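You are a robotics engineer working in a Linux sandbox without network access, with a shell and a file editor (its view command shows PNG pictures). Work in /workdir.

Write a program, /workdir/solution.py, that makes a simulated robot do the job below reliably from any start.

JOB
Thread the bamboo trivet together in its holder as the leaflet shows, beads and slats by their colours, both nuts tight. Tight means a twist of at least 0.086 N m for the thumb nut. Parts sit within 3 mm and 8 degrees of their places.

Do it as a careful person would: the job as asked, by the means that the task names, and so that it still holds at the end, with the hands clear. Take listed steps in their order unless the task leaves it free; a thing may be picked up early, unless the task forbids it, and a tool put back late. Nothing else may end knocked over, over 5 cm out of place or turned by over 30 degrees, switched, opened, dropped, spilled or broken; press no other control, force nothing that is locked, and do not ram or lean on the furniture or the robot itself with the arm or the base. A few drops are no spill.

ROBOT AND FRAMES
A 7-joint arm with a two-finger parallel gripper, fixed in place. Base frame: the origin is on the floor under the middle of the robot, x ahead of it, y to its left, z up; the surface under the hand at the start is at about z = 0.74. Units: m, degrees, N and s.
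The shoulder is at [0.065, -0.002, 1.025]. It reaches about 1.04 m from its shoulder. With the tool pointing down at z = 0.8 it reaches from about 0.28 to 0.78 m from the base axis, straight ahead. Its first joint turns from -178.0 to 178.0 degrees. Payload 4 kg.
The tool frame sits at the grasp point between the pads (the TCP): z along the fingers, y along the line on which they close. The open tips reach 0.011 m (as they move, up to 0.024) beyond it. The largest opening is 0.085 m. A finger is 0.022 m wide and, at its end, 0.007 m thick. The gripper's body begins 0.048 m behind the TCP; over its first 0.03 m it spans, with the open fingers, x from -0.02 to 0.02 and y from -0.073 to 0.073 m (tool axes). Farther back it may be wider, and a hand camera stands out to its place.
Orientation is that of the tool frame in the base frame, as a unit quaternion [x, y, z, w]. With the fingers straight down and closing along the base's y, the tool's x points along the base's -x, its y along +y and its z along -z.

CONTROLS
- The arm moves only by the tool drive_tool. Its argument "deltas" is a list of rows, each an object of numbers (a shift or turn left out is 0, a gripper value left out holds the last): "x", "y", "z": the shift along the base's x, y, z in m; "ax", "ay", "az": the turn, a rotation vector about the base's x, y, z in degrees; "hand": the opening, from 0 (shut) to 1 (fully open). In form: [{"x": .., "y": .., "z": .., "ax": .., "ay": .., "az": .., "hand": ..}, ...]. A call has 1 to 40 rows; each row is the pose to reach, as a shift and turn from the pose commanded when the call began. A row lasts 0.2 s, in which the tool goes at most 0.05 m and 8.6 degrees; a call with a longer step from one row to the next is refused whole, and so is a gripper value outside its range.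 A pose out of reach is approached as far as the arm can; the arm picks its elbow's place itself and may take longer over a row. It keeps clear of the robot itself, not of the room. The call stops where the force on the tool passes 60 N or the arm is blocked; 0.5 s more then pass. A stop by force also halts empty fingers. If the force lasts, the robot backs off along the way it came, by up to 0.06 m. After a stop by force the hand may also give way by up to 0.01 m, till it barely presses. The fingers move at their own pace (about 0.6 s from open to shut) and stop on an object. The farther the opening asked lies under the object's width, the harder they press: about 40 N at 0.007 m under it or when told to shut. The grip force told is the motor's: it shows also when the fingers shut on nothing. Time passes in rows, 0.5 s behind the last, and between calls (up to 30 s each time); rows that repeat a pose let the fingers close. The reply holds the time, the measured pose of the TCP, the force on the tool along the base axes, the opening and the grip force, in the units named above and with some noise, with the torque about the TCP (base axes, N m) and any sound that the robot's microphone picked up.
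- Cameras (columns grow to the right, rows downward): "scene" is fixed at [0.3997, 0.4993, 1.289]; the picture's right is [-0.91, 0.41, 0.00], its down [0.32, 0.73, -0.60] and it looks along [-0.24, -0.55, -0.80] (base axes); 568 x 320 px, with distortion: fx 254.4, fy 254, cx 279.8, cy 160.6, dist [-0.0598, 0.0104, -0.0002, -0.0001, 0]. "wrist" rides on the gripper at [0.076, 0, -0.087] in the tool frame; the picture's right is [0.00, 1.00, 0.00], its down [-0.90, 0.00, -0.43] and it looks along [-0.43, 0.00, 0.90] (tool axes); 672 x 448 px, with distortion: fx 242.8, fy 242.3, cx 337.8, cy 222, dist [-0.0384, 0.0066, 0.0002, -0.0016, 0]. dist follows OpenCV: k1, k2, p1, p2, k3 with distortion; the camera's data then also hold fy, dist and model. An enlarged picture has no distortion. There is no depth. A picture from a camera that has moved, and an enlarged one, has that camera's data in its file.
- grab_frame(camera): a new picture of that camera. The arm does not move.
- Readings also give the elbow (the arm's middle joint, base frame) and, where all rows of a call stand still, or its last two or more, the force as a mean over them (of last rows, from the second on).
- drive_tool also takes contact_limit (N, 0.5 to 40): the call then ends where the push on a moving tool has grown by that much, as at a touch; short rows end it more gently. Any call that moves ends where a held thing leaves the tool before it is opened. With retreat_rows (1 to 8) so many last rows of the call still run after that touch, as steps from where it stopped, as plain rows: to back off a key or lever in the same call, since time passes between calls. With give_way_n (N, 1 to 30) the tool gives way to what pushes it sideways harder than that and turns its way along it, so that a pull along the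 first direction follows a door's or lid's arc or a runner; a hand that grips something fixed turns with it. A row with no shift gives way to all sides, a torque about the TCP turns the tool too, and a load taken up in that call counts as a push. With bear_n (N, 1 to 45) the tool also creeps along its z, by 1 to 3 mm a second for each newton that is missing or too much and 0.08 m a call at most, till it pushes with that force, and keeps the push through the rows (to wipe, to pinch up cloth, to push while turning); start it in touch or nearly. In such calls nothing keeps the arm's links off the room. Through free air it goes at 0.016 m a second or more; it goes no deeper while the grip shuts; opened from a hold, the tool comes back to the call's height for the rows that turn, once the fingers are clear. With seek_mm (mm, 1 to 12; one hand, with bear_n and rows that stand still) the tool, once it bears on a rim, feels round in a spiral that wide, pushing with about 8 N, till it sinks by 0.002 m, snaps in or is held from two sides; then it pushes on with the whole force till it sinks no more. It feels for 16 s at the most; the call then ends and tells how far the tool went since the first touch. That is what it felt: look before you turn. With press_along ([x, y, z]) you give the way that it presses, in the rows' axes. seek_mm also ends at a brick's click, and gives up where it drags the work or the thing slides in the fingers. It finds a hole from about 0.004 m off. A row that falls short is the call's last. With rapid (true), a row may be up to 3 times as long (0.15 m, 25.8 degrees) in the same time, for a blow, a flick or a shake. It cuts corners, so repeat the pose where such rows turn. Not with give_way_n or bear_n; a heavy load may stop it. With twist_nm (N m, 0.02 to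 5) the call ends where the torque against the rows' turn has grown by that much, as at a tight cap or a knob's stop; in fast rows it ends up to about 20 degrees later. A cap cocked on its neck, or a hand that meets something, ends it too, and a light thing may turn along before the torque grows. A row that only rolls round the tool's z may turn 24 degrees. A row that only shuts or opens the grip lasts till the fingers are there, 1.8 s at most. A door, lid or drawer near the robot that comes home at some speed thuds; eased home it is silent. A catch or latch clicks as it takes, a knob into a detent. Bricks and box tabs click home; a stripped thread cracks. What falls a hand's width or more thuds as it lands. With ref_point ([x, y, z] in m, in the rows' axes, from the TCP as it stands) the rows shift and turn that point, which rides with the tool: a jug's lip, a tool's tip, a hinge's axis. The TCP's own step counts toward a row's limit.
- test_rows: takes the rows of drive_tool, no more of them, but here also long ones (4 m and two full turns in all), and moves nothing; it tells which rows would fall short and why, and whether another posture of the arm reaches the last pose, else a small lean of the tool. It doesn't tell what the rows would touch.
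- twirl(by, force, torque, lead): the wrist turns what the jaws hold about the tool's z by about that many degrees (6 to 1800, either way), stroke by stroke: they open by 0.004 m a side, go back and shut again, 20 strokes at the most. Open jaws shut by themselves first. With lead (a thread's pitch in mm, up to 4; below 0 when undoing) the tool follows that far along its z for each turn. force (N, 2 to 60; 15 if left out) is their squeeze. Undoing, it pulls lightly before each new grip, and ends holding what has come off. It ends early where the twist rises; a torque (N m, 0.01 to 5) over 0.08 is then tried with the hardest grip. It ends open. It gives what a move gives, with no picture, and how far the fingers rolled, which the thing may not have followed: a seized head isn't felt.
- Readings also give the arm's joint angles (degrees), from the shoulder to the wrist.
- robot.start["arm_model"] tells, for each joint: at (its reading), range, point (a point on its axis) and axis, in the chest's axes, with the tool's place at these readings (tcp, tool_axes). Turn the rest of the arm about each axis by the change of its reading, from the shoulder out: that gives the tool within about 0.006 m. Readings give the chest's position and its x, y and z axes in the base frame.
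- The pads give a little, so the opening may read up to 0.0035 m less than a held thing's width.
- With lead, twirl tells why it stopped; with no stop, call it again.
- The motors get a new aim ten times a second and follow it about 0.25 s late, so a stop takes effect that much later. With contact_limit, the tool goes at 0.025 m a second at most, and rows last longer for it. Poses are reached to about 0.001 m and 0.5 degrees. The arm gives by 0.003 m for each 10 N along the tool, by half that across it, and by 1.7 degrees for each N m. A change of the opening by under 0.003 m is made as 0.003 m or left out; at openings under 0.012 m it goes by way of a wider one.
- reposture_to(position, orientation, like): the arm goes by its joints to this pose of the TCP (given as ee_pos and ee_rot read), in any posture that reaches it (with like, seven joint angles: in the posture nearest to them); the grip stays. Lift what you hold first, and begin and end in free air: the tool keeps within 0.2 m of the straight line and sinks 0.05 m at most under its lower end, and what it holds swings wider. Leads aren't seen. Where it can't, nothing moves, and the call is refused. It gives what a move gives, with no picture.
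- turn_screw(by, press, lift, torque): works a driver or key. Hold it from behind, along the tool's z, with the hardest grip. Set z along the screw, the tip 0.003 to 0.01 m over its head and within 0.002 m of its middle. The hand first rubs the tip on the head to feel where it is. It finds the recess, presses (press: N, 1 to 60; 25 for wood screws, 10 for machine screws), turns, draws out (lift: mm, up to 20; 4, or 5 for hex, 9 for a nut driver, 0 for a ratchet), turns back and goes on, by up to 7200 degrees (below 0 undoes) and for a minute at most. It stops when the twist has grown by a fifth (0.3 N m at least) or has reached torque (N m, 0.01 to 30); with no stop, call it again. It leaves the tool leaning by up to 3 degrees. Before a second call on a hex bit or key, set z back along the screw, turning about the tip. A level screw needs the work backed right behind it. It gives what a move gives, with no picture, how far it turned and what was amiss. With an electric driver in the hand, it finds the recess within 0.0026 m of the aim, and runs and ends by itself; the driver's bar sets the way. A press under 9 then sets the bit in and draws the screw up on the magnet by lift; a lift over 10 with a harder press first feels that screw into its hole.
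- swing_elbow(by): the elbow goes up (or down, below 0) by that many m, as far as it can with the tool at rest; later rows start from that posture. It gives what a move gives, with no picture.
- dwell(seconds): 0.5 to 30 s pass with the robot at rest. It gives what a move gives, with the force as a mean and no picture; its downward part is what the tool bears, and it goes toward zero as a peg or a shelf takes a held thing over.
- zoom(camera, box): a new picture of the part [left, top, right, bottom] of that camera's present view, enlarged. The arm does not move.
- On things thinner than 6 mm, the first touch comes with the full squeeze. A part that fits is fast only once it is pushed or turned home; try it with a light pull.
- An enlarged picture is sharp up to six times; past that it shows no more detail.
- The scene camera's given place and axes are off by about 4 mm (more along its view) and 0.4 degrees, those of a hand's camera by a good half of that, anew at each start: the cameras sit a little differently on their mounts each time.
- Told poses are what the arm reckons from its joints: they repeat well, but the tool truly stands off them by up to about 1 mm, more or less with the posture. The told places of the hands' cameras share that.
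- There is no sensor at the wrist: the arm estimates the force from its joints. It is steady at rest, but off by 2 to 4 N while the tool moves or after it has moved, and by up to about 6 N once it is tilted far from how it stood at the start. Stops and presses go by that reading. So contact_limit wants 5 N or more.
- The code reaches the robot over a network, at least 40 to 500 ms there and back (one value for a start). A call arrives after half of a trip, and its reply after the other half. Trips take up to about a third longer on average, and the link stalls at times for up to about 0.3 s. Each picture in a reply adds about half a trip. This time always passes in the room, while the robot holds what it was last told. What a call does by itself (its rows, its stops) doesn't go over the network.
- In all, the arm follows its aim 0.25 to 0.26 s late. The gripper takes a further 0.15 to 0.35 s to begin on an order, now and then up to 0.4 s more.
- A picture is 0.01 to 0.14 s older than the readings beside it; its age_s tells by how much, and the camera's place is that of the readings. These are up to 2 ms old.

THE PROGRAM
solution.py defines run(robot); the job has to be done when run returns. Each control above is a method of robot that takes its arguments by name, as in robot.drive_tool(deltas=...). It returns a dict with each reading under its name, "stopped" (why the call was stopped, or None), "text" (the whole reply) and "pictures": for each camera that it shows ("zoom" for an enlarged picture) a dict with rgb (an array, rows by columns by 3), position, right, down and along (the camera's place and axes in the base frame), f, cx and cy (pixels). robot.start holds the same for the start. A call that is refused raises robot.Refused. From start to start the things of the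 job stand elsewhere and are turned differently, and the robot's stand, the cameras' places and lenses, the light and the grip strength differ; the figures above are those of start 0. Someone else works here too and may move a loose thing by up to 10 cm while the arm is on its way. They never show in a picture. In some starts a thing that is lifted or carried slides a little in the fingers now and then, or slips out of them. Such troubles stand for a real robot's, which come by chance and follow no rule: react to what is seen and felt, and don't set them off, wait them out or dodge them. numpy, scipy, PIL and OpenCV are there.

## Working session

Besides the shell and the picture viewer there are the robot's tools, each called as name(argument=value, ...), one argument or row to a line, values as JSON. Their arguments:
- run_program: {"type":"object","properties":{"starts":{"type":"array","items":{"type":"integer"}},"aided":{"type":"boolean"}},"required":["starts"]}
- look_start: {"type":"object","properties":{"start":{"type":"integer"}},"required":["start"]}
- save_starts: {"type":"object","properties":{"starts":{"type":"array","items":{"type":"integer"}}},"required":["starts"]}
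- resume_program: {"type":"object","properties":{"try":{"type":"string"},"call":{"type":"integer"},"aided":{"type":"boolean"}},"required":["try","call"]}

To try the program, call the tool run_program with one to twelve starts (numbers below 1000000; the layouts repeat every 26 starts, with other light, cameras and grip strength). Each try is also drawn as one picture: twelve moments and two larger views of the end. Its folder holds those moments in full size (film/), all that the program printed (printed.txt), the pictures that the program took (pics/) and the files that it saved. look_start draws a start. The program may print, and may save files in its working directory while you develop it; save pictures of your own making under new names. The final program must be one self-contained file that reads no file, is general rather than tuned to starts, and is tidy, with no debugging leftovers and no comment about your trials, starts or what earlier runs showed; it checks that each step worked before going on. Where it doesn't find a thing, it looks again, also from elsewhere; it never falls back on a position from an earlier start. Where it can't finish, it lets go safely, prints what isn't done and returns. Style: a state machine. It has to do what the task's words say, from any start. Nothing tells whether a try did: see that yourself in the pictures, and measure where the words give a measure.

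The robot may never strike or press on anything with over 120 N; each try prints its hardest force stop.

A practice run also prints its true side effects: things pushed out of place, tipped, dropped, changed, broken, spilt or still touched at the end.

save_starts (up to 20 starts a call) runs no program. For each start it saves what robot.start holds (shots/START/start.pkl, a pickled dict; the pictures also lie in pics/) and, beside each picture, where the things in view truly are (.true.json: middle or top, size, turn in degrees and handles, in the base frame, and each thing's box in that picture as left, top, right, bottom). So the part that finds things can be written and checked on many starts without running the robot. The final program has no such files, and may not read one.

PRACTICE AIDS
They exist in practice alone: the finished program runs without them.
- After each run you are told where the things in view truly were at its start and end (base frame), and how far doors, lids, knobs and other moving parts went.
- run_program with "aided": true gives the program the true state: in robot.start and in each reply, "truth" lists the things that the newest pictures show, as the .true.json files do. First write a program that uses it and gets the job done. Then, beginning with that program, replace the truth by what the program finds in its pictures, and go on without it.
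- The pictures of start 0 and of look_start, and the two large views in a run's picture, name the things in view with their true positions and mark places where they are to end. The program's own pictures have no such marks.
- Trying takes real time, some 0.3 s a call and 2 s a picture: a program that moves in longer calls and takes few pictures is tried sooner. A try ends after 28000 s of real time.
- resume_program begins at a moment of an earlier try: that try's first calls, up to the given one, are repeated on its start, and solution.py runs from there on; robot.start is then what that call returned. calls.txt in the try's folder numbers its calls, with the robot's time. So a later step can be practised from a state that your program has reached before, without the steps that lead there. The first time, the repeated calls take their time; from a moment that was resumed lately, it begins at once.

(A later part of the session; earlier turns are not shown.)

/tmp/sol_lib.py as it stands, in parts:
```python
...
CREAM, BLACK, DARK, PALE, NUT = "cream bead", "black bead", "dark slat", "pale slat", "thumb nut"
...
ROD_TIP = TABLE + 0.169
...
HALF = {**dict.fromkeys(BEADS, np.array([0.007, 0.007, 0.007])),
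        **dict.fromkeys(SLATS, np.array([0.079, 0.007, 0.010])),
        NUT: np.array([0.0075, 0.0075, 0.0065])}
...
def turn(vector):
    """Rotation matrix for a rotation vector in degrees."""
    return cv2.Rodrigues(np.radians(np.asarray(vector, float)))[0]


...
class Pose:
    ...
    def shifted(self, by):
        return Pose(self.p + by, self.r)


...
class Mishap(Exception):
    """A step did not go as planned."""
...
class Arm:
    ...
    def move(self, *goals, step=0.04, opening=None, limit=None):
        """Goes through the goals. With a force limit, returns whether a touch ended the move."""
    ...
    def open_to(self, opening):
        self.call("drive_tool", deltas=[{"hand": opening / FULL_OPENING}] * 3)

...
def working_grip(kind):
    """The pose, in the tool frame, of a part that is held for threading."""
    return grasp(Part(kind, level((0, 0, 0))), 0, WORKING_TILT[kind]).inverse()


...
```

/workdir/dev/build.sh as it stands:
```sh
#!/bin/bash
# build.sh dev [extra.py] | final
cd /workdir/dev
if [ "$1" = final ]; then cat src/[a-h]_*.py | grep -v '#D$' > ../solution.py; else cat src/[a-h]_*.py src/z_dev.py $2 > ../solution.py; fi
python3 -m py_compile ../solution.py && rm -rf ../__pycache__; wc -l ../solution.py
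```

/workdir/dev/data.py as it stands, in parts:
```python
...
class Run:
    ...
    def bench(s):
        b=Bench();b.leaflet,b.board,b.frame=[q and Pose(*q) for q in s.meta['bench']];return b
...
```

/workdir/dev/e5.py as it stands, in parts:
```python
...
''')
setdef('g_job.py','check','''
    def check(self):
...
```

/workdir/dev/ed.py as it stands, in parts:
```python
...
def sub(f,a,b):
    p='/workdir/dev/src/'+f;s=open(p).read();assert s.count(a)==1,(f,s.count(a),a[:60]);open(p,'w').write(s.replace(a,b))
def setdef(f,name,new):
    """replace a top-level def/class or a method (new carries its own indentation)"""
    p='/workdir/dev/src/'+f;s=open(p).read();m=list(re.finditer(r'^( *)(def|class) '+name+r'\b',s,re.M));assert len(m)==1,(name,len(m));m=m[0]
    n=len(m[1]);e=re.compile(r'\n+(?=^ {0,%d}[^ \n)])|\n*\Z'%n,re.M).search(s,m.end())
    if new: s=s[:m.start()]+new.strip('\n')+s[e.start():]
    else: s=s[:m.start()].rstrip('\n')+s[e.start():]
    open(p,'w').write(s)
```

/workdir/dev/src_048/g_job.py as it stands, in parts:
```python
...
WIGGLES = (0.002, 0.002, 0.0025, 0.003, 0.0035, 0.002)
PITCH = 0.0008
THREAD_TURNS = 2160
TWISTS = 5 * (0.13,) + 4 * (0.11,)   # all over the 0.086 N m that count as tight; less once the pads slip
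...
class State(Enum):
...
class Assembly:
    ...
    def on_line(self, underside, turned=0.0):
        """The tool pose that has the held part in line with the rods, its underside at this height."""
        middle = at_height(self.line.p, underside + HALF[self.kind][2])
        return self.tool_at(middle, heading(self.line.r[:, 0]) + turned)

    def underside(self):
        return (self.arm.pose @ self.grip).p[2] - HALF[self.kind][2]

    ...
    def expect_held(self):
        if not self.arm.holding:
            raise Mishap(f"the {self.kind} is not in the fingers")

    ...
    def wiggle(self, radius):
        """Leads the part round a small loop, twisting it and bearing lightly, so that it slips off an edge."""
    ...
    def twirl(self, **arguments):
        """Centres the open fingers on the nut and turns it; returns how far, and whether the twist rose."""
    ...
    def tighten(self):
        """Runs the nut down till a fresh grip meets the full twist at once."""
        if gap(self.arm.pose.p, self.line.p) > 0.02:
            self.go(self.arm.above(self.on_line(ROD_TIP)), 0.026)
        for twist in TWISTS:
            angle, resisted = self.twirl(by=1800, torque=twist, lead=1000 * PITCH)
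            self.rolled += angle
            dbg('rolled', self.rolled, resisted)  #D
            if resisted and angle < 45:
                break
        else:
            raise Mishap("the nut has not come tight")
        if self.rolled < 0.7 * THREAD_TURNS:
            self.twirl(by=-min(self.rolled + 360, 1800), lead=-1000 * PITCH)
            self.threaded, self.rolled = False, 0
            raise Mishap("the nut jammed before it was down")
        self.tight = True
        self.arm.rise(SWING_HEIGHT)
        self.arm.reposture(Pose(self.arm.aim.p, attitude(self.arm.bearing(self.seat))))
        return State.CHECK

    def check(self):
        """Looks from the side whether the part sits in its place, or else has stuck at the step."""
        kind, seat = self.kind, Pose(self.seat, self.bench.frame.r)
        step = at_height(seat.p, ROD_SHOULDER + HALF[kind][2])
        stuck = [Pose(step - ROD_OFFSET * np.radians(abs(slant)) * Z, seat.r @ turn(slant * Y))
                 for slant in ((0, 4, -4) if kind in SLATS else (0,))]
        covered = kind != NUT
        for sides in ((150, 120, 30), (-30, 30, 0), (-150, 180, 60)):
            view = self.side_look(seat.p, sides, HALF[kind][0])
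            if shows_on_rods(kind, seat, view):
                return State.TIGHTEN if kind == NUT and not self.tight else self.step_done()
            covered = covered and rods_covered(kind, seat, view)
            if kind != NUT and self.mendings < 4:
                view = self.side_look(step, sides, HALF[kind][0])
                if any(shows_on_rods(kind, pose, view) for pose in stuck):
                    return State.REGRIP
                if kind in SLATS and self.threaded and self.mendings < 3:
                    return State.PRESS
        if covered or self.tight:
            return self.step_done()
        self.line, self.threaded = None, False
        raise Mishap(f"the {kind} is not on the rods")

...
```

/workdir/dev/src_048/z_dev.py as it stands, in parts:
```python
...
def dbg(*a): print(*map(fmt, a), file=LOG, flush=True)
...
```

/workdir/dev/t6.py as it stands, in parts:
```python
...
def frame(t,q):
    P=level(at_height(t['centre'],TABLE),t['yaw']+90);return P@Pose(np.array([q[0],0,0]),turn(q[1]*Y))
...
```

```bash
cd /workdir/dev && python3 - <<'EOF'
from ed import *
setdef('g_job.py','set_nut','''
    def nut_has_sunk(self):
        """Whether the rod's tip is inside the held nut, which the hand's height tells better than the camera."""
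        depth = ROD_TIP + HALF[NUT][2] - (self.arm.pose @ working_grip(NUT)).p[2]
        dbg('sunk', depth * 1000, (ROD_TIP - self.underside()) * 1000)  #D
        return 0.0009 < depth < 0.0055

    def set_nut(self):
        """Sets the nut on the rod's tip and gives it half a turn about its own axis."""
        arm, deep = self.arm, self.on_line(ROD_TIP - 0.009)
        self.threaded, self.rolled = True, 180     # the thread can take hold at the first touch
        arm.move(deep, step=0.002, limit=6)
        self.expect_held()
        for radius in (0.002, 0.003):
            if not self.nut_has_sunk():
                self.wiggle(radius)
                arm.move(deep, step=0.002, limit=6)
        start, sunk = self.underside(), self.nut_has_sunk()
        arm.move(*(self.on_line(start - 0.0007 - PITCH * angle / 360, -angle) for angle in range(20, 181, 20)))
        arm.open_to(0.023)
        if not sunk:
            raise Mishap("the nut was not felt to sink onto the rod")
        return State.TIGHTEN
''')
sub('g_job.py','''            dbg('rolled', self.rolled, resisted)  #D
''','''            dbg('rolled', self.rolled, resisted)  #D
            if self.arm.reply["grip_width"] < 0.02:
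                raise Mishap("the fingers found no nut to turn")
''')
sub('g_job.py','''            self.twirl(by=-min(self.rolled + 360, 1800), lead=-1000 * PITCH)
            self.threaded, self.rolled = False, 0
''','''            self.twirl(by=-max(self.rolled - 180, 90), lead=-1000 * PITCH)
            self.rolled = 180
''')
EOF
sed -n '/def twirl/,/def check/p' src/g_job.py; grep -h "^sunk\|^caught" ../runs/047*/log.txt | head -20
```

```text
    def twirl(self, **arguments):
        """Centres the open fingers on the nut and turns it; returns how far, and whether the twist rose."""
        height = self.seat[2] + 0.021 + PITCH * max(THREAD_TURNS - self.rolled, 0) / 360
        around = Pose(at_height(self.line.p, height), attitude(attitude_angles(self.arm.aim.r)[0]))
        self.arm.move(self.arm.above(around, self.arm.aim.p[2]), around, step=0.01)
        reply = self.arm.call("twirl", **arguments)
        self.arm.aim = self.arm.pose
        return abs(reply.get("fingers rolled", 0)), "torque asked" in (reply["stopped"] or "")

    def tighten(self):
        """Runs the nut down till a fresh grip meets the full twist at once."""
        if gap(self.arm.pose.p, self.line.p) > 0.02:
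            self.go(self.arm.above(self.on_line(ROD_TIP)), 0.026)
        for twist in TWISTS:
            angle, resisted = self.twirl(by=1800, torque=twist, lead=1000 * PITCH)
            self.rolled += angle
            dbg('rolled', self.rolled, resisted)  #D
            if self.arm.reply["grip_width"] < 0.02:
                raise Mishap("the fingers found no nut to turn")
            if resisted and angle < 45:
                break
        else:
            raise Mishap("the nut has not come tight")
        if self.rolled < 0.7 * THREAD_TURNS:
            self.twirl(by=-max(self.rolled - 180, 90), lead=-1000 * PITCH)
            self.rolled = 180
            raise Mishap("the nut jammed before it was down")
        self.tight = True
        self.arm.rise(SWING_HEIGHT)
        self.arm.reposture(Pose(self.arm.aim.p, attitude(self.arm.bearing(self.seat))))
        return State.CHECK

    def check(self):
caught 0.8957
caught 0.8936
caught 0.8953
caught 0.8959
caught 0.8947
caught 0.873
caught 0.898
caught 0.8957
caught 0.8948
caught 0.8957
sunk True 2.936
sunk True 3.44
caught 0.8968
caught 0.8956
caught 0.8969
caught 0.896
caught 0.896
sunk True 2.905
sunk True 3.23
caught 0.8967
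```

```bash
cd /workdir/dev && cat > s8.py <<'EOF'
LIMIT = 3600
def SETUP(job):
    """practice only: first nut is never felt to sink, the second is aimed off the rod once"""
    spy = job.robot
    rng = np.random.default_rng(int(spy.start['pictures']['wrist']['rgb'].sum()))
    done = set(); sunk, set_nut = job.nut_has_sunk, job.set_nut
    job.nut_has_sunk = lambda: sunk() and len(job.todo) != 2
    def f():
        if len(job.todo) == 1 and not done:
            done.add(1); off = rng.uniform(.003, .0055) * turn(rng.uniform(0, 360) * Z) @ X
            job.line = job.line.shifted(off); dbg('OFFSET', off * 1000)
            job.arm.move(job.on_line(job.line.p[2] + .003))
        return set_nut()
    job.set_nut = f
EOF
./build.sh dev s8.py
```

```text
1736 ../solution.py
```

run_program(
  starts=[10424,10402,10407,10412],
  aided=true,
)

```text
start 10424: the program ran to its end; ended at 1251 s after 647 calls; force stops 3, the hardest at 95 N; side effects: st base tipped; picture: runs/050_start10424/film.png
truly, at the start (base frame, m): cream bead middle [0.644, 0.295, 0.747], turned 8.0 degrees; cream bead middle [0.738, -0.003, 0.747], turned 173.0 degrees; dark slat middle [0.508, -0.363, 0.75], turned -92.0 degrees; black bead middle [0.732, 0.205, 0.747], turned -35.0 degrees; black bead middle [0.583, 0.063, 0.755], turned 27.0 degrees; pale slat middle [0.513, -0.54, 0.75], turned 110.0 degrees; cream bead middle [0.704, 0.264, 0.747], turned 124.0 degrees; cream bead middle [0.606, 0.082, 0.755], turned 142.0 degrees; dark slat middle [0.638, -0.424, 0.75], turned -95.0 degrees; black bead middle [0.52, 0.087, 0.755], turned 27.0 degrees; black bead middle [0.523, 0.051, 0.755], turned 25.0 degrees; pale slat middle [0.731, -0.441, 0.75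], turned 95.0 degrees; thumb nut middle [0.467, 0.049, 0.754], turned 84.0 degrees; thumb nut middle [0.499, -0.005, 0.754], turned 16.0 degrees; trivet frame middle [0.59, -0.225, 0.827], turned -90.0 degrees; bead board middle [0.571, 0.085, 0.747], turned -63.0 degrees
truly, at the end (base frame, m): cream bead middle [0.572, -0.297, 0.773], turned 107.0 degrees; cream bead middle [0.605, -0.399, 0.751], turned -73.0 degrees; dark slat middle [0.638, -0.333, 0.762], turned 108.0 degrees; black bead middle [0.573, -0.41, 0.751], turned 108.0 degrees; black bead middle [0.539, -0.308, 0.773], turned -71.0 degrees; pale slat middle [0.605, -0.343, 0.763], turned -72.0 degrees; cream bead middle [0.671, -0.378, 0.751], turned -72.0 degrees; cream bead middle [0.637, -0.276, 0.773], turned -72.0 degrees; dark slat middle [0.572, -0.354, 0.762], turned 108.0 degrees; black bead middle [0.638, -0.389, 0.751], turned 101.0 degrees; black bead middle [0.605, -0.286, 0.773], turned -71.0 degrees; pale slat middle [0.54, -0.364, 0.762], turned -72.0 degrees; thumb nut middle [0.475, -0.368, 0.746], turned 94.0 degrees; thumb nut middle [0.505, -0.319, 0.773], turned 108.0 degrees; trivet frame middle [0.602, -0.344, 0.762], turned 108.0 degrees; bead board middle [0.571, 0.085, 0.747], turned -63.0 degrees
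set_nut: the nut was not felt to sink onto the rod
check: the thumb nut is not on the rods
park: stopped in row 3: the force on the tool passed its limit at 95 N (the readings are from after the stop); the commanded pose is now the measured one
park: stopped in row 4: the force on the tool passed its limit at 73 N (the readings are from after the stop); the commanded pose is now the measured one
park: stopped in row 20: the force on the tool passed its limit at 69 N (the readings are from after the stop); the commanded pose is now the measured one
park: stopped in row 3: the held thing left the tool; the commanded pose is now the measured one
check: the thumb nut is not on the rods
align: the rod's tip was not made out
align: the rod's tip was not made out
align: the rod's tip was not made out
align: the rod's tip was not made out
align: the rod's tip was not made out
Not done: thumb nut, thumb nut.

start 10402: the program ran to its end; ended at 1456 s after 724 calls; force stops 1, the hardest at 79 N; side effects: st base tipped; picture: runs/050_start10402/film.png
truly, at the start (base frame, m): cream bead middle [0.684, 0.051, 0.755], turned 118.0 degrees; cream bead middle [0.679, -0.184, 0.747], turned -22.0 degrees; dark slat middle [0.521, -0.504, 0.75], turned 104.0 degrees; black bead middle [0.628, 0.147, 0.747], turned -93.0 degrees; black bead middle [0.586, 0.017, 0.755], turned 16.0 degrees; pale slat middle [0.434, -0.487, 0.75], turned -97.0 degrees; cream bead middle [0.635, 0.08, 0.755], turned 0.0 degrees; cream bead middle [0.756, -0.104, 0.747], turned -32.0 degrees; dark slat middle [0.618, -0.574, 0.75], turned -88.0 degrees; black bead middle [0.523, 0.09, 0.755], turned 33.0 degrees; black bead middle [0.542, 0.006, 0.755], turned 54.0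 degrees; pale slat middle [0.745, -0.39, 0.75], turned 97.0 degrees; thumb nut middle [0.385, -0.004, 0.746], turned 41.0 degrees; thumb nut middle [0.56, -0.094, 0.746], turned -98.0 degrees; trivet frame middle [0.54, -0.325, 0.827], turned -90.0 degrees; bead board middle [0.59, 0.055, 0.747], turned -90.0 degrees
truly, at the end (base frame, m): cream bead middle [0.486, -0.259, 0.76], turned -20.0 degrees; cream bead middle [0.465, -0.324, 0.755], turned 26.0 degrees; dark slat middle [0.532, -0.292, 0.771], turned -19.0 degrees; black bead middle [0.476, -0.291, 0.758], turned 164.0 degrees; black bead middle [0.556, -0.391, 0.775], turned -16.0 degrees; pale slat middle [0.521, -0.325, 0.768], turned 161.0 degrees; cream bead middle [0.588, -0.294, 0.783], turned -15.0 degrees; cream bead middle [0.567, -0.359, 0.778], turned -6.0 degrees; dark slat middle [0.511, -0.358, 0.766], turned 161.0 degrees; black bead middle [0.454, -0.356, 0.752], turned -12.0 degrees; black bead middle [0.578, -0.326, 0.78], turned -16.0 degrees; pale slat middle [0.5, -0.39, 0.764], turned -19.0 degrees; thumb nut middle [0.443, -0.391, 0.75], turned 164.0 degrees; thumb nut middle [0.474, -0.445, 0.746], turned -102.0 degrees; trivet frame middle [0.52, -0.328, 0.768], turned 161.0 degrees
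set_nut: the nut was not felt to sink onto the rod
check: the thumb nut is not on the rods
park: stopped in row 3: the force on the tool passed its limit at 79 N (the readings are from after the stop); the commanded pose is now the measured one
park: stopped in row 5: the held thing left the tool; the commanded pose is now the measured one
check: the thumb nut is not on the rods
align: the rod's tip was not made out
align: the rod's tip was not made out
align: the rod's tip was not made out
align: the rod's tip was not made out
align: the rod's tip was not made out
align: the rod's tip was not made out
align: the rod's tip was not made out
Not done: thumb nut, thumb nut.

start 10407: the program ran to its end; ended at 1143 s after 451 calls; force stops 0; side effects: none; picture: runs/050_start10407/film.png
truly, at the start (base frame, m): cream bead middle [0.737, -0.013, 0.747], turned -89.0 degrees; dark slat middle [0.566, -0.33, 0.75], turned 97.0 degrees; black bead middle [0.649, 0.247, 0.747], turned 51.0 degrees; black bead middle [0.69, 0.13, 0.755], turned 0.0 degrees; pale slat middle [0.491, -0.35, 0.75], turned 111.0 degrees; cream bead middle [0.732, 0.205, 0.755], turned -9.0 degrees; cream bead middle [0.622, 0.052, 0.747], turned 129.0 degrees; dark slat middle [0.658, -0.402, 0.75], turned 59.0 degrees; black bead middle [0.645, 0.18, 0.755], turned 0.0 degrees; black bead middle [0.661, 0.115, 0.755], turned 56.0 degrees; pale slat middle [0.851, -0.214, 0.75], turned -126.0 degrees; thumb nut middle [0.497, 0.19, 0.746], turned 165.0 degrees; thumb nut middle [0.51, 0.095, 0.746], turned 25.0 degrees; bead board middle [0.69, 0.155, 0.747], turned -90.0 degrees; trivet frame middle [0.64, -0.225, 0.827], turned -90.0 degrees
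truly, at the end (base frame, m): cream bead middle [0.64, -0.279, 0.773], turned 161.0 degrees; cream bead middle [0.64, -0.17, 0.841], turned -88.0 degrees; dark slat middle [0.64, -0.225, 0.79], turned 90.0 degrees; black bead middle [0.64, -0.279, 0.807], turned 23.0 degrees; black bead middle [0.64, -0.17, 0.875], turned -17.0 degrees; pale slat middle [0.64, -0.224, 0.824], turned 90.0 degrees; cream bead middle [0.64, -0.279, 0.841], turned -32.0 degrees; cream bead middle [0.64, -0.169, 0.773], turned 119.0 degrees; dark slat middle [0.64, -0.225, 0.858], turned 90.0 degrees; black bead middle [0.64, -0.169, 0.807], turned -21.0 degrees; black bead middle [0.64, -0.28, 0.875], turned 47.0 degrees; pale slat middle [0.64, -0.225, 0.892], turned 90.0 degrees; thumb nut middle [0.64, -0.17, 0.908], turned -56.0 degrees; thumb nut middle [0.64, -0.28, 0.908], turned -1.0 degrees; trivet frame middle [0.64, -0.225, 0.827], turned -90.0 degrees
set_nut: the nut was not felt to sink onto the rod
set_nut: the nut was not felt to sink onto the rod
check: the thumb nut is not on the rods
The trivet is threaded and both nuts are tight.

start 10412: the program ran to its end; ended at 1723 s after 769 calls; force stops 0; side effects: st nut0 on the floor; picture: runs/050_start10412/film.png
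truly, at the start (base frame, m): cream bead middle [0.7, 0.155, 0.747], turned 160.0 degrees; cream bead middle [0.602, 0.147, 0.755], turned 110.0 degrees; dark slat middle [0.54, -0.46, 0.75], turned -82.0 degrees; black bead middle [0.518, 0.095, 0.747], turned 164.0 degrees; black bead middle [0.494, 0.183, 0.755], turned -23.0 degrees; pale slat middle [0.35, -0.258, 0.75], turned 128.0 degrees; cream bead middle [0.56, 0.189, 0.755], turned 10.0 degrees; dark slat middle [0.489, -0.446, 0.75], turned -82.0 degrees; black bead middle [0.483, 0.272, 0.755], turned 121.0 degrees; black bead middle [0.453, 0.178, 0.755], turned 148.0 degrees; pale slat middle [0.638, -0.399, 0.75], turned 81.0 degrees; thumb nut middle [0.414, 0.313, 0.747], turned 21.0 degrees; thumb nut middle [0.375, 0.192, 0.747], turned 140.0 degrees; trivet frame middle [0.54, -0.225, 0.827], turned -90.0 degrees
truly, at the end (base frame, m): cream bead middle [0.54, -0.17, 0.773], turned 155.0 degrees; cream bead middle [0.539, -0.28, 0.773], turned 98.0 degrees; dark slat middle [0.54, -0.225, 0.858], turned -90.0 degrees; black bead middle [0.54, -0.279, 0.807], turned 173.0 degrees; black bead middle [0.54, -0.28, 0.875], turned -23.0 degrees; pale slat middle [0.54, -0.225, 0.892], turned 90.0 degrees; cream bead middle [0.54, -0.279, 0.841], turned -21.0 degrees; cream bead middle [0.54, -0.17, 0.841], turned 14.0 degrees; dark slat middle [0.54, -0.225, 0.79], turned -90.0 degrees; black bead middle [0.54, -0.17, 0.807], turned 87.0 degrees; black bead middle [0.54, -0.17, 0.875], turned 81.0 degrees; pale slat middle [0.54, -0.224, 0.824], turned 90.0 degrees; thumb nut middle [0.54, -0.28, 0.908], turned 103.0 degrees; trivet frame middle [0.54, -0.225, 0.827], turned -90.0 degrees
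set_nut: the nut was not felt to sink onto the rod
set_nut: the nut was not felt to sink onto the rod
check: the thumb nut is not on the rods
choose: no thumb nut was found within reach
choose: no thumb nut was found within reach
choose: no thumb nut was found within reach
choose: no thumb nut was found within reach
choose: no thumb nut was found within reach
choose: no thumb nut was found within reach
choose: no thumb nut was found within reach
choose: no thumb nut was found within reach
choose: no thumb nut was found within reach
choose: no thumb nut was found within reach
Not done: thumb nut.
```

```bash
cd /workdir && for s in 10424 10402; do echo == $s; awk '/STATE SET_NUT/{f=1} f{print; n++} n>95{exit}' runs/050_start$s/log.txt | grep -v "^frame\|zoom *$" | cut -c1-200 | head -64; done
```

```text
== 10424
STATE SET_NUT [('thumb nut', -1)]
  #382 770.8 drive 9 [590.5, -280.2, 932.3] [20.0, 0.2, -0.2] F [1.2, -2.3, 2.0] w 0.0144 22.8 q [-21, 44, 13, 61, -10, 75, 54] stopped in row 8: the force on the tool changed by as much as was asked;
sunk 3 0.6791
  #383 775.6 drive 20 [589.7, -280.5, 931.9] [20.0, -0.0, -0.0] F [3.0, -1.6, 5.2] w 0.0144 22.8 q [-21, 44, 13, 60, -10, 75, 54]
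  #384 777.2 drive 5 [590.2, -280.5, 931.9] [20.0, -0.1, 0.0] F [2.9, -1.6, 2.2] w 0.0144 22.6 q [-21, 45, 13, 60, -9, 75, 54] stopped in row 4: the force on the tool changed by as much as was asked; 
sunk 3.4 1.08
  #385 782 drive 20 [589.6, -280.3, 931.7] [19.8, 0.2, -0.0] F [2.1, -0.9, 4.6] w 0.0144 22.7 q [-21, 44, 13, 61, -9, 75, 54]
  #386 783.8 drive 5 [590.6, -280.1, 931.9] [19.8, 0.1, -0.0] F [2.3, -1.4, 2.2] w 0.0144 22.6 q [-21, 44, 13, 60, -9, 75, 53] stopped in row 5: the force on the tool changed by as much as was asked; 
sunk 3.4 1.078
  #387 789.6 drive 25 [590.1, -280.1, 931.5] [-140.1, 0.4, -0.0] F [1.7, -2.1, 2.6] w 0.0144 22.4 q [-7, 50, 48, 61, -35, 81, -91]
  #388 791.1 drive 4 [590.7, -280.1, 931.5] [-160.0, 0.2, -0.0] F [2.3, -3.9, 3.4] w 0.0144 22.3 q [-6, 51, 51, 61, -37, 83, -109]
  #389 792.9 drive 3 [590.5, -279.2, 930.4] [-160.0, 0.2, -0.0] F [3.0, -1.1, 0.7] w 0.0228 0 q [-6, 51, 51, 61, -37, 82, -109]
MISHAP the nut was not felt to sink onto the rod
STATE RECOVER [('thumb nut', -1)]
  #390 794.8 dwell 0 [590.5, -279.2, 930.4] [-160.0, 0.2, -0.0] F [2.9, -1.1, 0.8] w 0.0228 0.1 q [-6, 51, 51, 61, -37, 82, -109]
  #391 796.7 drive 6 [590.7, -280.0, 971.2] [-160.0, 0.2, -0.0] F [3.5, -1.3, -0.6] w 0.0228 0.1 q [-7, 49, 52, 56, -36, 88, -111]
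  #392 797.8 drive 2 [590.9, -279.2, 993.4] [-160.0, 0.2, -0.0] F [3.7, -1.4, 0.0] w 0.0228 0.1 q [-8, 48, 52, 53, -36, 91, -112]
STATE CHECK [('thumb nut', -1)]
  #393 799.2 drive 3 [590.4, -279.3, 1039.2] [-160.0, 0.2, -0.0] F [2.4, -1.9, 0.2] w 0.0228 0 q [-9, 47, 53, 45, -36, 99, -114]
  #394 802 repos 0 [590.7, -279.7, 1039.7] [-160.0, 0.5, -0.1] F [2.6, -1.1, -2.0] w 0.0228 0 q [-22, 43, 14, 44, -9, 93, -127]
  #395 807.8 drive 22 [443.3, -194.0, 1040.0] [-27.2, 37.0, 0.1] F [2.5, -3.0, 1.8] w 0.0399 0.1 q [-18, -4, 8, 124, 2, 22, -2]
  #396 809.2 drive 3 [443.1, -195.1, 990.9] [-27.2, 36.9, 0.1] F [0.9, -1.2, 1.1] w 0.0399 0.1 q [-18, 0, 9, 130, -1, 11, 0]
seat 0.4495 0.2904 6.431
  #398 813.2 drive 10 [718.6, -158.3, 998.8] [-76.3, 19.7, -0.2] F [1.3, -2.7, 1.1] w 0.0399 0.1 q [2, 50, 22, 41, 0, 81, -64]
seat 0.2897 0.2777 5.456
  #400 816.9 drive 12 [419.5, -329.1, 999.3] [-42.7, 20.3, 0.4] F [2.8, -1.1, 0.8] w 0.0399 0 q [-32, 13, 13, 103, -6, 42, 5]
seat 0.252 0.6059 5.171
MISHAP the thumb nut is not on the rods
STATE RECOVER [('thumb nut', -1)]
  #402 819.3 dwell 0 [419.8, -329.1, 999.2] [-42.7, 20.2, 0.2] F [2.8, -1.2, 0.7] w 0.0399 0 q [-32, 13, 13, 103, -5, 42, 5]
STATE SURVEY [('thumb nut', -1)]
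  #403 824.8 drive 19 [571.8, 207.3, 1075.0] [15.0, 51.9, -0.3] F [1.5, -0.8, 2.2] w 0.0851 0.1 q [15, 7, -13, 116, 69, 12, -76]
  #404 grab_frame
  #405 829.4 drive 10 [361.6, 201.2, 1095.2] [-0.1, 5.2, 0.2] F [2.5, -1.8, 0.3] w 0.0851 0 q [0, 6, -40, 92, 7, 78, -41]
  #406 832.3 repos 0 [361.9, 201.0, 1095.0] [-0.1, 5.0, 0.1] F [3.5, -0.4, 0.5] w 0.0851 0.1 q [36, 3, 0, 93, 2, 78, -36]
  #407 833.7 drive 3 [362.0, 200.9, 1095.0] [-0.2, 5.0, 0.1] F [3.6, -0.4, 0.5] w 0.0851 0.1 q [36, 3, 0, 93, 2, 78, -36]
  #412 838.1 drive 9 [578.8, 201.1, 1077.4] [-0.1, 24.7, -0.1] F [3.3, -2.9, 0.5] w 0.0851 0.1 q [30, 18, 4, 84, 11, 56, -31]
  #417 844.1 drive 18 [578.1, -338.7, 1077.0] [-0.0, 24.8, 0.0] F [2.8, -2.3, 1.1] w 0.0851 0.1 q [-35, 28, 10, 68, -24, 66, 50]
  #422 848.3 drive 9 [361.6, -339.2, 1095.8] [0.1, 5.3, -0.2] F [2.5, -2.2, 0.7] w 0.0851 0.1 q [-39, 16, 16, 78, -8, 82, 56]
STATE INSPECT [('thumb nut', -1)]
  #427 861.6 drive 11 [478.6, -97.5, 993.8] [-13.0, 36.8, 0.1] F [1.2, -2.5, 1.7] w 0.0395 0 q [-16, 0, -2, 129, -1, 12, 2]
  #428 862.8 drive 2 [478.6, -98.1, 985.4] [-13.6, 37.2, -0.0] F [1.1, -0.2, 2.1] w 0.0395 0.1 q [-14, 1, -1, 131, 2, 10, -2]
stray 0.6179
STATE CHOOSE [('thumb nut', -1)]
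chosen <thumb nut [592.5, -285.4, 908.5] t0 h0 s1.00> [-48.18  -0.    -0.  ] 0.031
STATE APPROACH [('thumb nut', -1)]
  #430 864.6 drive 2 [478.5, -98.5, 994.3] [-13.6, 37.3, -0.0] F [2.2, -1.5, 0.2] w 0.0395 0.2 q [-15, 0, -1, 130, 1, 12, -1]
  #431 867.8 drive 10 [592.3, -285.5, 993.4] [-47.8, -0.1, 0.2] F [2.2, 0.4, 1.1] w 0.0308 0 q [-24, 43, 10, 51, -7, 85, -15]
  #432 869 drive 2 [592.2, -285.7, 968.9] [-48.3, 0.0, 0.3] F [2.3, -2.9, 1.7] w 0.0308 0 q [-24, 44, 10, 55, -7, 81, -15]
  #433 zoom ('thumb nut', [0.59, -0.28, 0.913], -175.0, 0)
again <thumb nut [585.7, -277.2, 908.5] t0 h0 s0.62>
  #434 870.7 drive 2 [592.3, -285.4, 994.0] [-48.3, 0.0, 0.3] F [1.6, -2.1, -0.4] w 0.0308 0.1 q [-24, 43, 10, 51, -7, 85, -16]
  #435 872.1 drive 3 [586.4, -277.2, 994.3] [-51.4, -0.0, 0.1] F [2.5, -2.3, 0.2] w 0.0308 0.1 q [-23, 42, 10, 54, -7, 84, -19]
  #436 873.4 drive 2 [585.8, -277.4, 968.6] [-51.4, -0.2, 0.1] F [3.9, -1.6, 0.1] w 0.0308 0 q [-23, 42, 10, 57, -7, 80, -19]
  #437 zoom ('thumb nut', [0.59, -0.28, 0.913], -175.0, 0)
again <thumb nut [586.1, -277.5, 908.5] t0 h0 s0.59>
  #438 875.1 drive 2 [585.7, -277.1, 994.5] [-51.4, -0.0, 0.1] F [2.0, -1.4, 1.5] w 0.0308 0.1 q [-23, 42, 10, 54, -7, 84, -19]
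  #439 876.7 drive 4 [586.4, -277.8, 993.6] [-41.0, -0.1, -0.3] F [2.8, -1.2, -0.4] w 0.0308 0.1 q [-24, 42, 8, 53, -5, 84, -9]
  #440 877.9 drive 2 [585.7, -276.7, 967.7] [-41.1, -0.1, -0.3] F [1.7, -1.0, 1.7] w 0.0308 0 q [-23, 42, 8, 57, -5, 80, -9]
  #441 zoom ('thumb nut', [0.59, -0.28, 0.913], -175.0, 0)
again <thumb nut [585.9, -278.2, 908.5] t0 h0 s0.53>
STATE TAKE [('thumb nut', -1)]
  #442 879.5 drive 2 [585.6, -278.3, 950.2] [-43.4, 0.3, -0.0] F [1.9, -2.1, 0.4] w 0.0308 0 q [-23, 43, 9, 60, -6, 76, -11]
  #443 881.5 drive 6 [585.9, -278.5, 928.6] [-43.4, 0.3, -0.0] F [1.4, -1.2, 0.9] w 0.0308 0 q [-23, 44, 8, 62, -6, 73, -11]
== 10402
STATE SET_NUT [('thumb nut', -1)]
  #415 869.1 drive 8 [540.9, -380.6, 932.8] [20.0, 0.0, 0.1] F [1.5, 0.2, 1.9] w 0.0148 30.8 q [-36, 46, 4, 56, -3, 77, 60] stopped in row 6: the force on the tool changed by as much as was asked; the
sunk 2.5 1.701
  #416 874 drive 20 [541.4, -379.6, 932.8] [20.0, 0.1, -0.1] F [0.6, -0.1, 5.3] w 0.0144 31 q [-36, 46, 4, 56, -3, 76, 60]
  #417 875.8 drive 5 [540.9, -379.5, 932.8] [20.0, 0.3, -0.3] F [1.4, 0.0, 2.1] w 0.0144 30.7 q [-36, 46, 4, 57, -3, 76, 60] stopped in row 5: the force on the tool changed by as much as was asked; th
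sunk 2.499 1.699
  #418 880.6 drive 20 [541.4, -379.5, 932.6] [20.0, 0.3, -0.2] F [1.7, -0.3, 2.9] w 0.0144 30.8 q [-36, 46, 4, 56, -3, 76, 60]
  #419 882.4 drive 5 [541.0, -379.5, 932.7] [20.1, 0.4, -0.2] F [1.3, 0.1, -0.2] w 0.0144 31 q [-36, 46, 4, 57, -3, 76, 60] stopped in row 5: the force on the tool changed by as much as was asked; the
sunk 2.599 1.797
  #420 888.3 drive 25 [541.5, -379.5, 932.2] [-139.9, 0.2, -0.2] F [1.9, 1.0, 4.3] w 0.0144 30.9 q [-22, 49, 38, 56, -28, 81, -85]
  #421 890 drive 4 [541.8, -379.5, 932.1] [-159.9, 0.1, -0.0] F [0.8, -0.2, 3.8] w 0.0144 30.3 q [-21, 50, 41, 57, -31, 82, -104]
  #422 891.8 drive 3 [541.6, -379.6, 931.1] [-159.9, -0.0, -0.0] F [1.2, 0.0, 1.5] w 0.0228 0 q [-21, 50, 41, 57, -31, 81, -104]
MISHAP the nut was not felt to sink onto the rod
STATE RECOVER [('thumb nut', -1)]
  #423 893.6 dwell 0 [541.6, -379.6, 931.1] [-159.9, -0.0, -0.0] F [1.2, -0.2, 1.6] w 0.0228 0 q [-21, 50, 41, 57, -31, 81, -104]
  #424 895.7 drive 6 [541.4, -379.8, 971.9] [-159.9, -0.0, -0.0] F [0.5, 0.1, 0.7] w 0.0228 0.1 q [-22, 49, 42, 52, -30, 87, -105]
  #425 897 drive 2 [541.6, -379.4, 993.7] [-159.9, 0.1, -0.0] F [1.6, -0.3, 1.2] w 0.0228 0 q [-23, 48, 42, 48, -30, 91, -106]
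STATE CHECK [('thumb nut', -1)]
  #426 898.5 drive 3 [541.7, -379.9, 1038.7] [-159.9, -0.0, -0.0] F [0.8, 0.1, -0.5] w 0.0228 0.1 q [-25, 48, 42, 40, -30, 98, -108]
  #427 900.9 repos 0 [541.8, -379.6, 1039.0] [-160.0, 0.2, 0.1] F [1.3, 1.7, 0.4] w 0.0228 0.1 q [-33, 45, 14, 39, -9, 95, -117]
  #428 906.4 drive 20 [394.5, -294.4, 1039.2] [-41.4, 36.9, -0.0] F [1.6, -0.6, 0.0] w 0.04 0.2 q [-33, -1, 7, 122, 0, 22, 0]
  #429 907.9 drive 3 [394.1, -294.3, 991.7] [-41.4, 36.9, -0.0] F [2.5, -0.6, 1.8] w 0.04 0.1 q [-34, 2, 7, 128, -3, 12, 3]
seat 0.2352 0.2005 6.153
  #431 912.3 drive 11 [675.7, -258.6, 998.6] [-85.9, 20.0, -0.1] F [3.2, -0.3, 1.8] w 0.04 0.1 q [-6, 48, 23, 45, 0, 79, -65]
seat 0.3436 0.1888 4.837
  #433 916.3 drive 13 [362.6, -443.3, 999.1] [-23.8, 20.3, 0.2] F [3.4, -0.1, -0.1] w 0.04 0.1 q [-81, 25, -27, 90, 0, 50, 34]
seat 0.2429 0.3319 6.638
MISHAP the thumb nut is not on the rods
STATE RECOVER [('thumb nut', -1)]
  #435 918.8 dwell 0 [362.8, -443.2, 999.2] [-23.8, 20.2, 0.0] F [3.3, -0.1, -0.2] w 0.04 0.1 q [-81, 25, -27, 90, 0, 50, 34]
STATE SURVEY [('thumb nut', -1)]
  #436 924.9 drive 22 [571.6, 206.9, 1074.6] [15.1, 52.0, -0.1] F [3.0, -1.0, -2.2] w 0.0852 0.1 q [-107, -12, -122, 116, -53, 7, 44]
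  #437 934 repos 0 [571.5, 206.5, 1075.2] [15.0, 51.9, 0.2] F [1.3, -0.3, 0.9] w 0.0852 0 q [74, 8, 54, 118, -1, 4, -8]
  #438 935.5 drive 3 [571.5, 206.5, 1075.1] [15.0, 51.9, 0.2] F [1.3, -0.5, 1.1] w 0.0852 0.1 q [74, 8, 54, 118, -1, 4, -8]
  #439 grab_frame
  #440 938.1 repos 0 [571.5, 206.5, 1075.1] [15.0, 51.9, 0.2] F [1.2, -0.5, 1.1] w 0.0852 0 q [74, 8, 54, 118, -1, 4, -8]
  #441 941.1 drive 10 [361.4, 200.9, 1095.4] [0.0, 5.2, 0.1] F [3.7, 2.0, 0.5] w 0.0852 0 q [101, 6, 74, 95, -3, 78, -27]
  #446 947.9 repos 0 [361.8, 200.8, 1095.3] [-0.1, 5.3, 0.0] F [1.6, 0.6, 0.1] w 0.0852 0.1 q [41, 3, 5, 93, 2, 78, -36]
  #447 950.6 drive 9 [578.1, 200.6, 1077.4] [0.1, 25.0, -0.1] F [1.3, -2.0, 0.3] w 0.0852 0.1 q [30, 17, 4, 84, 11, 55, -31]
  #452 957.5 drive 18 [577.8, -339.2, 1077.4] [-0.0, 25.0, -0.2] F [2.0, 0.1, 0.8] w 0.0852 0 q [-34, 28, 11, 68, -24, 66, 50]
  #457 962.4 drive 9 [361.1, -338.8, 1094.8] [-0.0, 5.2, -0.0] F [2.2, -0.7, 0.9] w 0.0852 0.1 q [-39, 16, 16, 78, -9, 82, 56]
STATE INSPECT [('thumb nut', -1)]
  #462 976.3 drive 9 [429.3, -198.3, 994.0] [-28.4, 36.6, 0.1] F [1.3, -1.0, 0.9] w 0.0404 0 q [-25, 0, 3, 131, 0, 12, 1]
  #463 977.5 drive 2 [429.6, -198.5, 985.3] [-28.4, 36.6, 0.1] F [2.5, 0.4, 2.9] w 0.0404 0 q [-25, 0, 3, 132, -1, 10, 1]
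stray 0.6933
STATE CHOOSE [('thumb nut', -1)]
chosen <thumb nut [544.4, -386.5, 908.5] t0 h0 s1.00> [-38.59  -0.    -0.  ] 0.031
STATE APPROACH [('thumb nut', -1)]
  #465 979.5 drive 2 [429.7, -198.7, 994.3] [-28.3, 37.1, -0.2] F [1.8, -0.3, 1.7] w 0.0404 0.1 q [-24, 0, 3, 131, 0, 12, 0]
  #466 982.9 drive 9 [544.8, -386.3, 994.0] [-38.8, 0.1, 0.3] F [1.7, 0.1, 1.6] w 0.0316 0.2 q [-36, 46, 5, 45, -4, 87, 2]
  #467 984.2 drive 2 [544.3, -386.2, 968.4] [-38.6, 0.1, 0.3] F [2.1, 1.2, 0.2] w 0.0316 0 q [-36, 46, 5, 49, -4, 83, 2]
  #468 zoom ('thumb nut', [0.54, -0.38, 0.913], -116.0, 0)
again <thumb nut [537.1, -379.1, 908.5] t0 h0 s0.58>
  #469 986.1 drive 2 [544.6, -386.4, 994.0] [-38.8, 0.2, 0.2] F [-0.4, -0.2, 1.9] w 0.0316 0.1 q [-36, 46, 5, 45, -4, 87, 2]
  #470 987.7 drive 4 [537.0, -379.2, 994.2] [-25.0, 0.0, -0.1] F [1.8, -0.3, -0.9] w 0.0316 0 q [-37, 44, 3, 49, -2, 86, 14]
  #471 989 drive 2 [537.4, -379.2, 968.4] [-25.0, 0.0, -0.1] F [3.3, 0.1, 1.9] w 0.0316 0.1 q [-37, 45, 3, 53, -2, 82, 14]
  #472 zoom ('thumb nut', [0.54, -0.38, 0.913], -116.0, 0)
again <thumb nut [537.2, -379.8, 908.5] t0 h0 s0.56>
STATE TAKE [('thumb nut', -1)]
  #473 990.9 drive 2 [536.4, -379.9, 950.6] [-26.8, 0.2, -0.2] F [1.2, 0.4, 0.6] w 0.0316 0 q [-37, 45, 3, 55, -2, 79, 13]
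  #474 993 drive 6 [537.1, -379.4, 928.2] [-27.3, 0.0, -0.1] F [0.7, 0.4, 2.4] w 0.0316 0 q [-37, 46, 3, 57, -2, 75, 12]
  #475 994.8 drive 3 [537.1, -379.2, 928.4] [-27.3, 0.0, -0.1] F [1.1, 0.9, 1.9] w 0.0148 30.7 q [-37, 46, 3, 57, -2, 75, 12]
  #476 996.6 drive 4 [537.1, -379.6, 968.6] [-27.3, 0.1, 0.0] F [1.8, 1.2, -1.4] w 0.0148 30.8 q [-37, 45, 3, 53, -2, 82, 12]
STATE ALIGN [('thumb nut', -1)]
```

```bash
cd /workdir/dev && python3 - <<'EOF'
from ed import *
setdef('g_job.py','nut_has_sunk','''
    def nut_depths(self):
        """How deep the rod's tip is in the held nut, going by the camera and by how the nut was taken."""
        dbg('depths', *[1000 * (ROD_TIP + HALF[NUT][2] - (self.arm.pose @ grip).p[2]) for grip in (self.grip, working_grip(NUT))])  #D
        return [ROD_TIP + HALF[NUT][2] - (self.arm.pose @ grip).p[2] for grip in (self.grip, working_grip(NUT))]
''')
setdef('g_job.py','set_nut','''
    def set_nut(self):
        """Sets the nut on the rod's tip and gives it half a turn about its own axis."""
        arm, deep = self.arm, self.on_line(ROD_TIP - 0.009)
        arm.move(deep, step=0.002, limit=6)
        for radius in (0.002, 0.003):
            if min(self.nut_depths()) < NUT_ENTRY:
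                self.wiggle(radius)
                arm.move(deep, step=0.002, limit=6)
        self.expect_held()
        start = self.underside()
        if max(self.nut_depths()) < NUT_ENTRY:
            raise Mishap("the nut did not sink onto the rod")
        self.threaded, self.rolled = True, 180
        arm.move(*(self.on_line(start - 0.0007 - PITCH * angle / 360, -angle) for angle in range(20, 181, 20)))
        arm.open_to(0.023)
        return State.TIGHTEN

    def thread_left(self):
        """How far the nut still stands above its seat."""
        return PITCH * max(THREAD_TURNS - self.rolled, 0) / 360
''')
sub('g_job.py','''        height = self.seat[2] + 0.021 + PITCH * max(THREAD_TURNS - self.rolled, 0) / 360
''','''        height = self.seat[2] + self.thread_left() + 0.021
''')
sub('g_job.py','''PITCH = 0.0008
''','''NUT_ENTRY = 0.0012                 # a nut that has sunk this far over the rod's tip is on the thread
PITCH = 0.0008
''')
sub('g_job.py','''        kind, seat = self.kind, Pose(self.seat, self.bench.frame.r)
''','''        kind, loose_nut = self.kind, self.kind == NUT and not self.tight
        seat = Pose(self.seat + loose_nut * self.thread_left() * Z, self.bench.frame.r)
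''')
sub('g_job.py','''return State.TIGHTEN if kind == NUT and not self.tight else''','''return State.TIGHTEN if loose_nut else''')
EOF
cat data.py; cd ..; for s in 10407 10412; do echo == $s; awk '/OFFSET/{f=1} f{print; n++} n>12{exit}' runs/050_start$s/log.txt | cut -c1-150; grep -B12 OFFSET runs/050_start$s/log.txt | grep "^held\|^rod"; done; grep -n -B1 "^seat" runs/050_start104{07,12}/log.txt | tail -48 | grep -A1 thumb | cut -c1-200
```

```text
import glob,pickle,cv2,numpy as np,os
G={'__name__':'sol'}
import types,sys
def lib(files='[a-h]_*'):
    m=types.ModuleType('sol');sys.modules['sol']=m
    src=''.join(open(f).read() for f in sorted(glob.glob(f'/workdir/dev/src/{files}.py')))
    open('/tmp/sol_lib.py','w').write(src)
    exec(compile(src,'/tmp/sol_lib.py','exec'),m.__dict__);return m
S=lib()
globals().update({k:v for k,v in S.__dict__.items() if not k.startswith('__')})
RUNS=sorted(glob.glob('/workdir/runs/01[23]_*'),key=lambda d:int(d.split('start')[-1]))
class Run:
    def __init__(s,d):
        if not d.startswith('/'): d=glob.glob(f'/workdir/runs/{d}')[0]
        s.d=d;s.n=int(d.split('start')[-1]);s.meta=pickle.load(open(d+'/data.pkl','rb'));s.mount=Pose(np.zeros(3),np.eye(3))
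        s.known=pickle.load(open(d+'/known.pkl','rb')) if os.path.exists(d+'/known.pkl') else []
        if os.path.exists('/workdir/dev/mounts.pkl'):
            m=pickle.load(open('/workdir/dev/mounts.pkl','rb')).get(s.n)
            if m: s.mount=Pose(*m)
        if 'mount' in s.meta: s.mount=Pose(*s.meta['mount'])
    def bench(s):
        b=Bench();b.leaflet,b.board,b.frame=[q and Pose(*q) for q in s.meta['bench']];return b
    def names(s,a,b): return [k for k in s.meta if k[0]=='p' and k[1:].isdigit() and a<=int(k[1:])<=b]
    def view(s,n,raw=False):
        if isinstance(n,int): n=f'p{n:03d}'
        p=s.meta[n];rgb=cv2.imread(glob.glob(f'{s.d}/{n}.[pj][np]g')[0])[...,::-1].copy()
        cam=Pose(np.array(p['position']),Rotation.from_matrix(np.column_stack([p['right'],p['down'],p['along']])).as_matrix())
        if 'dist' in p:
            K=np.array([[p['f'],0,p['cx']],[0,p['fy'],p['cy']],[0,0,1]]);K2=K.copy();K2[1,1]=p['f']
            rgb=cv2.undistort(rgb,K,np.array(p['dist']),None,K2)
        return View(rgb,cam if raw else cam@s.mount,p['f'],(p['cx'],p['cy']))
    def tool(s,n):
        if isinstance(n,int): n=f'p{n:03d}'
        st=s.meta[n]['state'];return Pose(np.array(st['ee_pos']),Rotation.from_quat(st['ee_rot']).as_matrix())
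    def things(s,name): return [t for t in s.known if name in t['name']]
def draw(v,items,crop=None,scale=1,g=0.8):
    im=cv2.resize((255*(v.rgb[...,::-1]/255.)**g).astype(np.uint8),None,fx=scale,fy=scale,interpolation=cv2.INTER_CUBIC)
    for it in items:
        o,pose=it[:2];col=it[2] if len(it)>2 else (0,255,0)
        for a,b in (v.project(pose.place(o(pose.local(v.camera.p))))+.5)*scale-.5:
            a,b=a+(b-a)*.3,a+(b-a)*.7
            if abs(a).max()<1e4: cv2.line(im,tuple((a*16).astype(int)),tuple((b*16).astype(int)),col,1,cv2.LINE_AA,4)
    if crop:
        c=v.project(items[0][1].p)*scale;im=cv2.getRectSubPix(im,crop,tuple(map(float,np.round(c))))
    return im
def sheet(T,cols,name='/workdir/dev/a.png'):
    T=list(T)
    while len(T)%cols:T.append(T[0]*0)
    cv2.imwrite(name,np.vstack([np.hstack(T[i:i+cols]) for i in range(0,len(T),cols)]))
def label(im,t): cv2.putText(im,str(t),(3,13),0,.42,(0,255,255),1);return im
np.set_printoptions(precision=2,suppress=True,linewidth=170)

import json
class Raw:
    """pictures of a run of the final program, by call number"""
    def __init__(s,d):
        s.d=d if d.startswith('/') else glob.glob(f'/workdir/runs/{d}')[0];s.n=int(s.d.split('start')[-1])
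        s.zooms=sorted(int(os.path.basename(f)[:-9])-1 for f in glob.glob(s.d+'/pics/*_zoom.png'))
        s.wides=sorted(int(os.path.basename(f)[:-10])-1 for f in glob.glob(s.d+'/pics/*_wrist.png'))[1:]
        s.err=level((0,0,0));f=f'/workdir/shots/{s.n}/start.pkl'
        if os.path.exists(f):
            s.arm=Arm(types.SimpleNamespace(start=pickle.load(open(f,'rb'))));view=s.view(s.zooms[0]);tool=view.camera@s.arm.mount.inverse()
            sight=unit(tool.p-view.camera.p)
            s.pads,seen=search(pads_outline,[tool.shifted(d*sight) for d in np.linspace(-.012,.012,25)],[view],.009,(X,Y,Z),[sight],(2.,1.2),3,view.camera.r[:,2])
            s.err=view.camera.inverse()@tool@seen.inverse()@view.camera
    def view(s,n):
        f=glob.glob(f'{s.d}/pics/{n+1:03d}_*.png')[0];p=json.load(open(f[:-3]+'json'));rgb=cv2.imread(f)[...,::-1].copy()
        if 'dist' in p:
            K=np.array([[p['f'],0,p['cx']],[0,p['fy'],p['cy']],[0,0,1]]);K2=K.copy();K2[1,1]=p['f'];rgb=cv2.undistort(rgb,K,np.array(p['dist']),None,K2)
        return View(rgb,camera_pose(p)@s.err,p['f'],(p['cx'],p['cy']))
    def survey(s,k=0):
        w=s.wides[k];views=[s.view(n) for n in [z for z in s.zooms if z>w][:16]]
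        b=Bench();b.leaflet=find_leaflet(s.view(w))
        if k: b.frame=s.survey(0)[0].frame;b.leaflet=b.leaflet or s.survey(0)[0].leaflet
        else: b.frame=find_frame(TopView(views,b.leaflet_boxes()),views)
        return b,views
S.dbg=lambda *a:0
== 10407
OFFSET [-3.58  0.52  0.  ]
  #375 833.3 drive 2 [636.8, -169.2, 939.0] [19.8, 0.2, 0.2] F [0.5, 1.0, 1.8] w 0.0147 28.7 q [-20, 45, -8, 58, 5, 76, 32]
  #376 835.2 drive 8 [638.2, -169.5, 934.8] [20.4, 0.1, -0.2] F [0.1, 1.0, 2.0] w 0.0147 29.2 q [-20, 45, -8, 59, 6, 75, 33] stopped in row 6: the for
sunk 0.4998 0.2335
  #377 839.9 drive 20 [635.0, -170.9, 935.2] [20.0, 0.1, -0.1] F [-0.2, 1.4, 4.5] w 0.0147 28.9 q [-20, 45, -8, 60, 6, 75, 33]
  #378 841.4 drive 5 [635.9, -170.9, 935.1] [20.0, -0.0, -0.0] F [0.1, 1.0, 2.0] w 0.0147 28.9 q [-20, 45, -8, 59, 6, 75, 33] stopped in row 4: the fo
sunk 0.2 -0.06538
  #379 846.1 drive 20 [635.5, -168.0, 935.0] [20.0, -0.1, -0.1] F [0.2, 0.9, 5.9] w 0.0147 28.6 q [-20, 45, -8, 59, 6, 75, 32]
  #380 847.6 drive 5 [636.1, -168.2, 935.0] [20.0, -0.1, 0.2] F [0.6, 2.1, 2.3] w 0.0147 28.9 q [-20, 45, -8, 59, 5, 76, 32] stopped in row 4: the for
sunk 0.2998 0.03531
  #381 853.3 drive 25 [635.6, -170.0, 935.1] [-140.3, 0.1, -0.0] F [-1.0, 1.2, 4.4] w 0.0147 28.9 q [-3, 46, 28, 60, -20, 77, -111]
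  #382 854.7 drive 4 [635.8, -170.0, 935.0] [-160.1, -0.0, -0.1] F [-1.8, 3.1, 4.2] w 0.0147 29.2 q [-2, 46, 33, 60, -24, 78, -129]
  #383 856.3 drive 3 [635.7, -169.9, 933.9] [-160.1, -0.0, -0.1] F [-1.4, 2.1, 0.7] w 0.0229 0 q [-1, 46, 33, 60, -24, 78, -129] heard: thud
held 0.8781 [-0.09  0.23 19.53] 0
rod 0.8933 [ 0.65 -2.05  1.29]
== 10412
OFFSET [ 2.64 -4.47  0.  ]
  #478 1182 drive 2 [541.4, -174.8, 939.0] [19.8, 0.1, 0.1] F [-0.6, 0.9, -1.9] w 0.0148 29.9 q [-16, 32, 6, 82, -3, 65, 43]
  #479 1184 drive 8 [542.5, -174.8, 935.4] [19.9, 0.3, -0.1] F [-0.4, 0.8, -2.1] w 0.0148 30.1 q [-16, 32, 6, 82, -3, 64, 43] stopped in row 6: the fo
sunk -0.1004 -0.008344
  #480 1189 drive 20 [541.1, -175.4, 935.5] [20.2, -0.4, -0.4] F [0.1, -0.2, 3.3] w 0.0148 30 q [-16, 32, 6, 82, -3, 65, 42]
  #481 1190 drive 5 [541.9, -175.0, 935.2] [20.2, -0.1, -0.5] F [-0.6, -0.3, -1.1] w 0.0148 29.8 q [-16, 32, 6, 82, -3, 64, 42] stopped in row 4: the 
sunk 0.09937 0.2015
  #482 1195 drive 20 [540.4, -175.1, 934.9] [20.0, -0.1, 0.5] F [1.7, 0.3, 2.3] w 0.0148 29.5 q [-16, 32, 5, 82, -3, 65, 43]
  #483 1197 drive 5 [540.8, -175.1, 934.9] [19.9, 0.2, 0.5] F [1.4, 0.2, -1.3] w 0.0148 29.8 q [-17, 32, 5, 82, -3, 65, 43] stopped in row 4: the forc
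sunk 0.399 0.4934
  #484 1203 drive 25 [543.0, -172.4, 935.4] [-140.1, -0.1, -0.2] F [-1.5, 1.4, 2.4] w 0.0148 29.6 q [5, 37, 44, 83, -27, 70, -98]
  #485 1204 drive 4 [543.5, -172.9, 935.4] [-160.0, -0.2, -0.2] F [-0.9, 2.9, 2.0] w 0.0148 29.5 q [8, 39, 50, 83, -31, 71, -114]
  #486 1207 drive 3 [543.4, -172.9, 935.2] [-160.0, -0.1, -0.1] F [0.0, 1.3, -1.0] w 0.0228 0 q [8, 39, 50, 83, -31, 71, -114] heard: thud
held 0.8723 [ 1.34 -0.05 19.9 ] 0
rod 0.8618 [ 1.08 -1.52  0.7 ]
```

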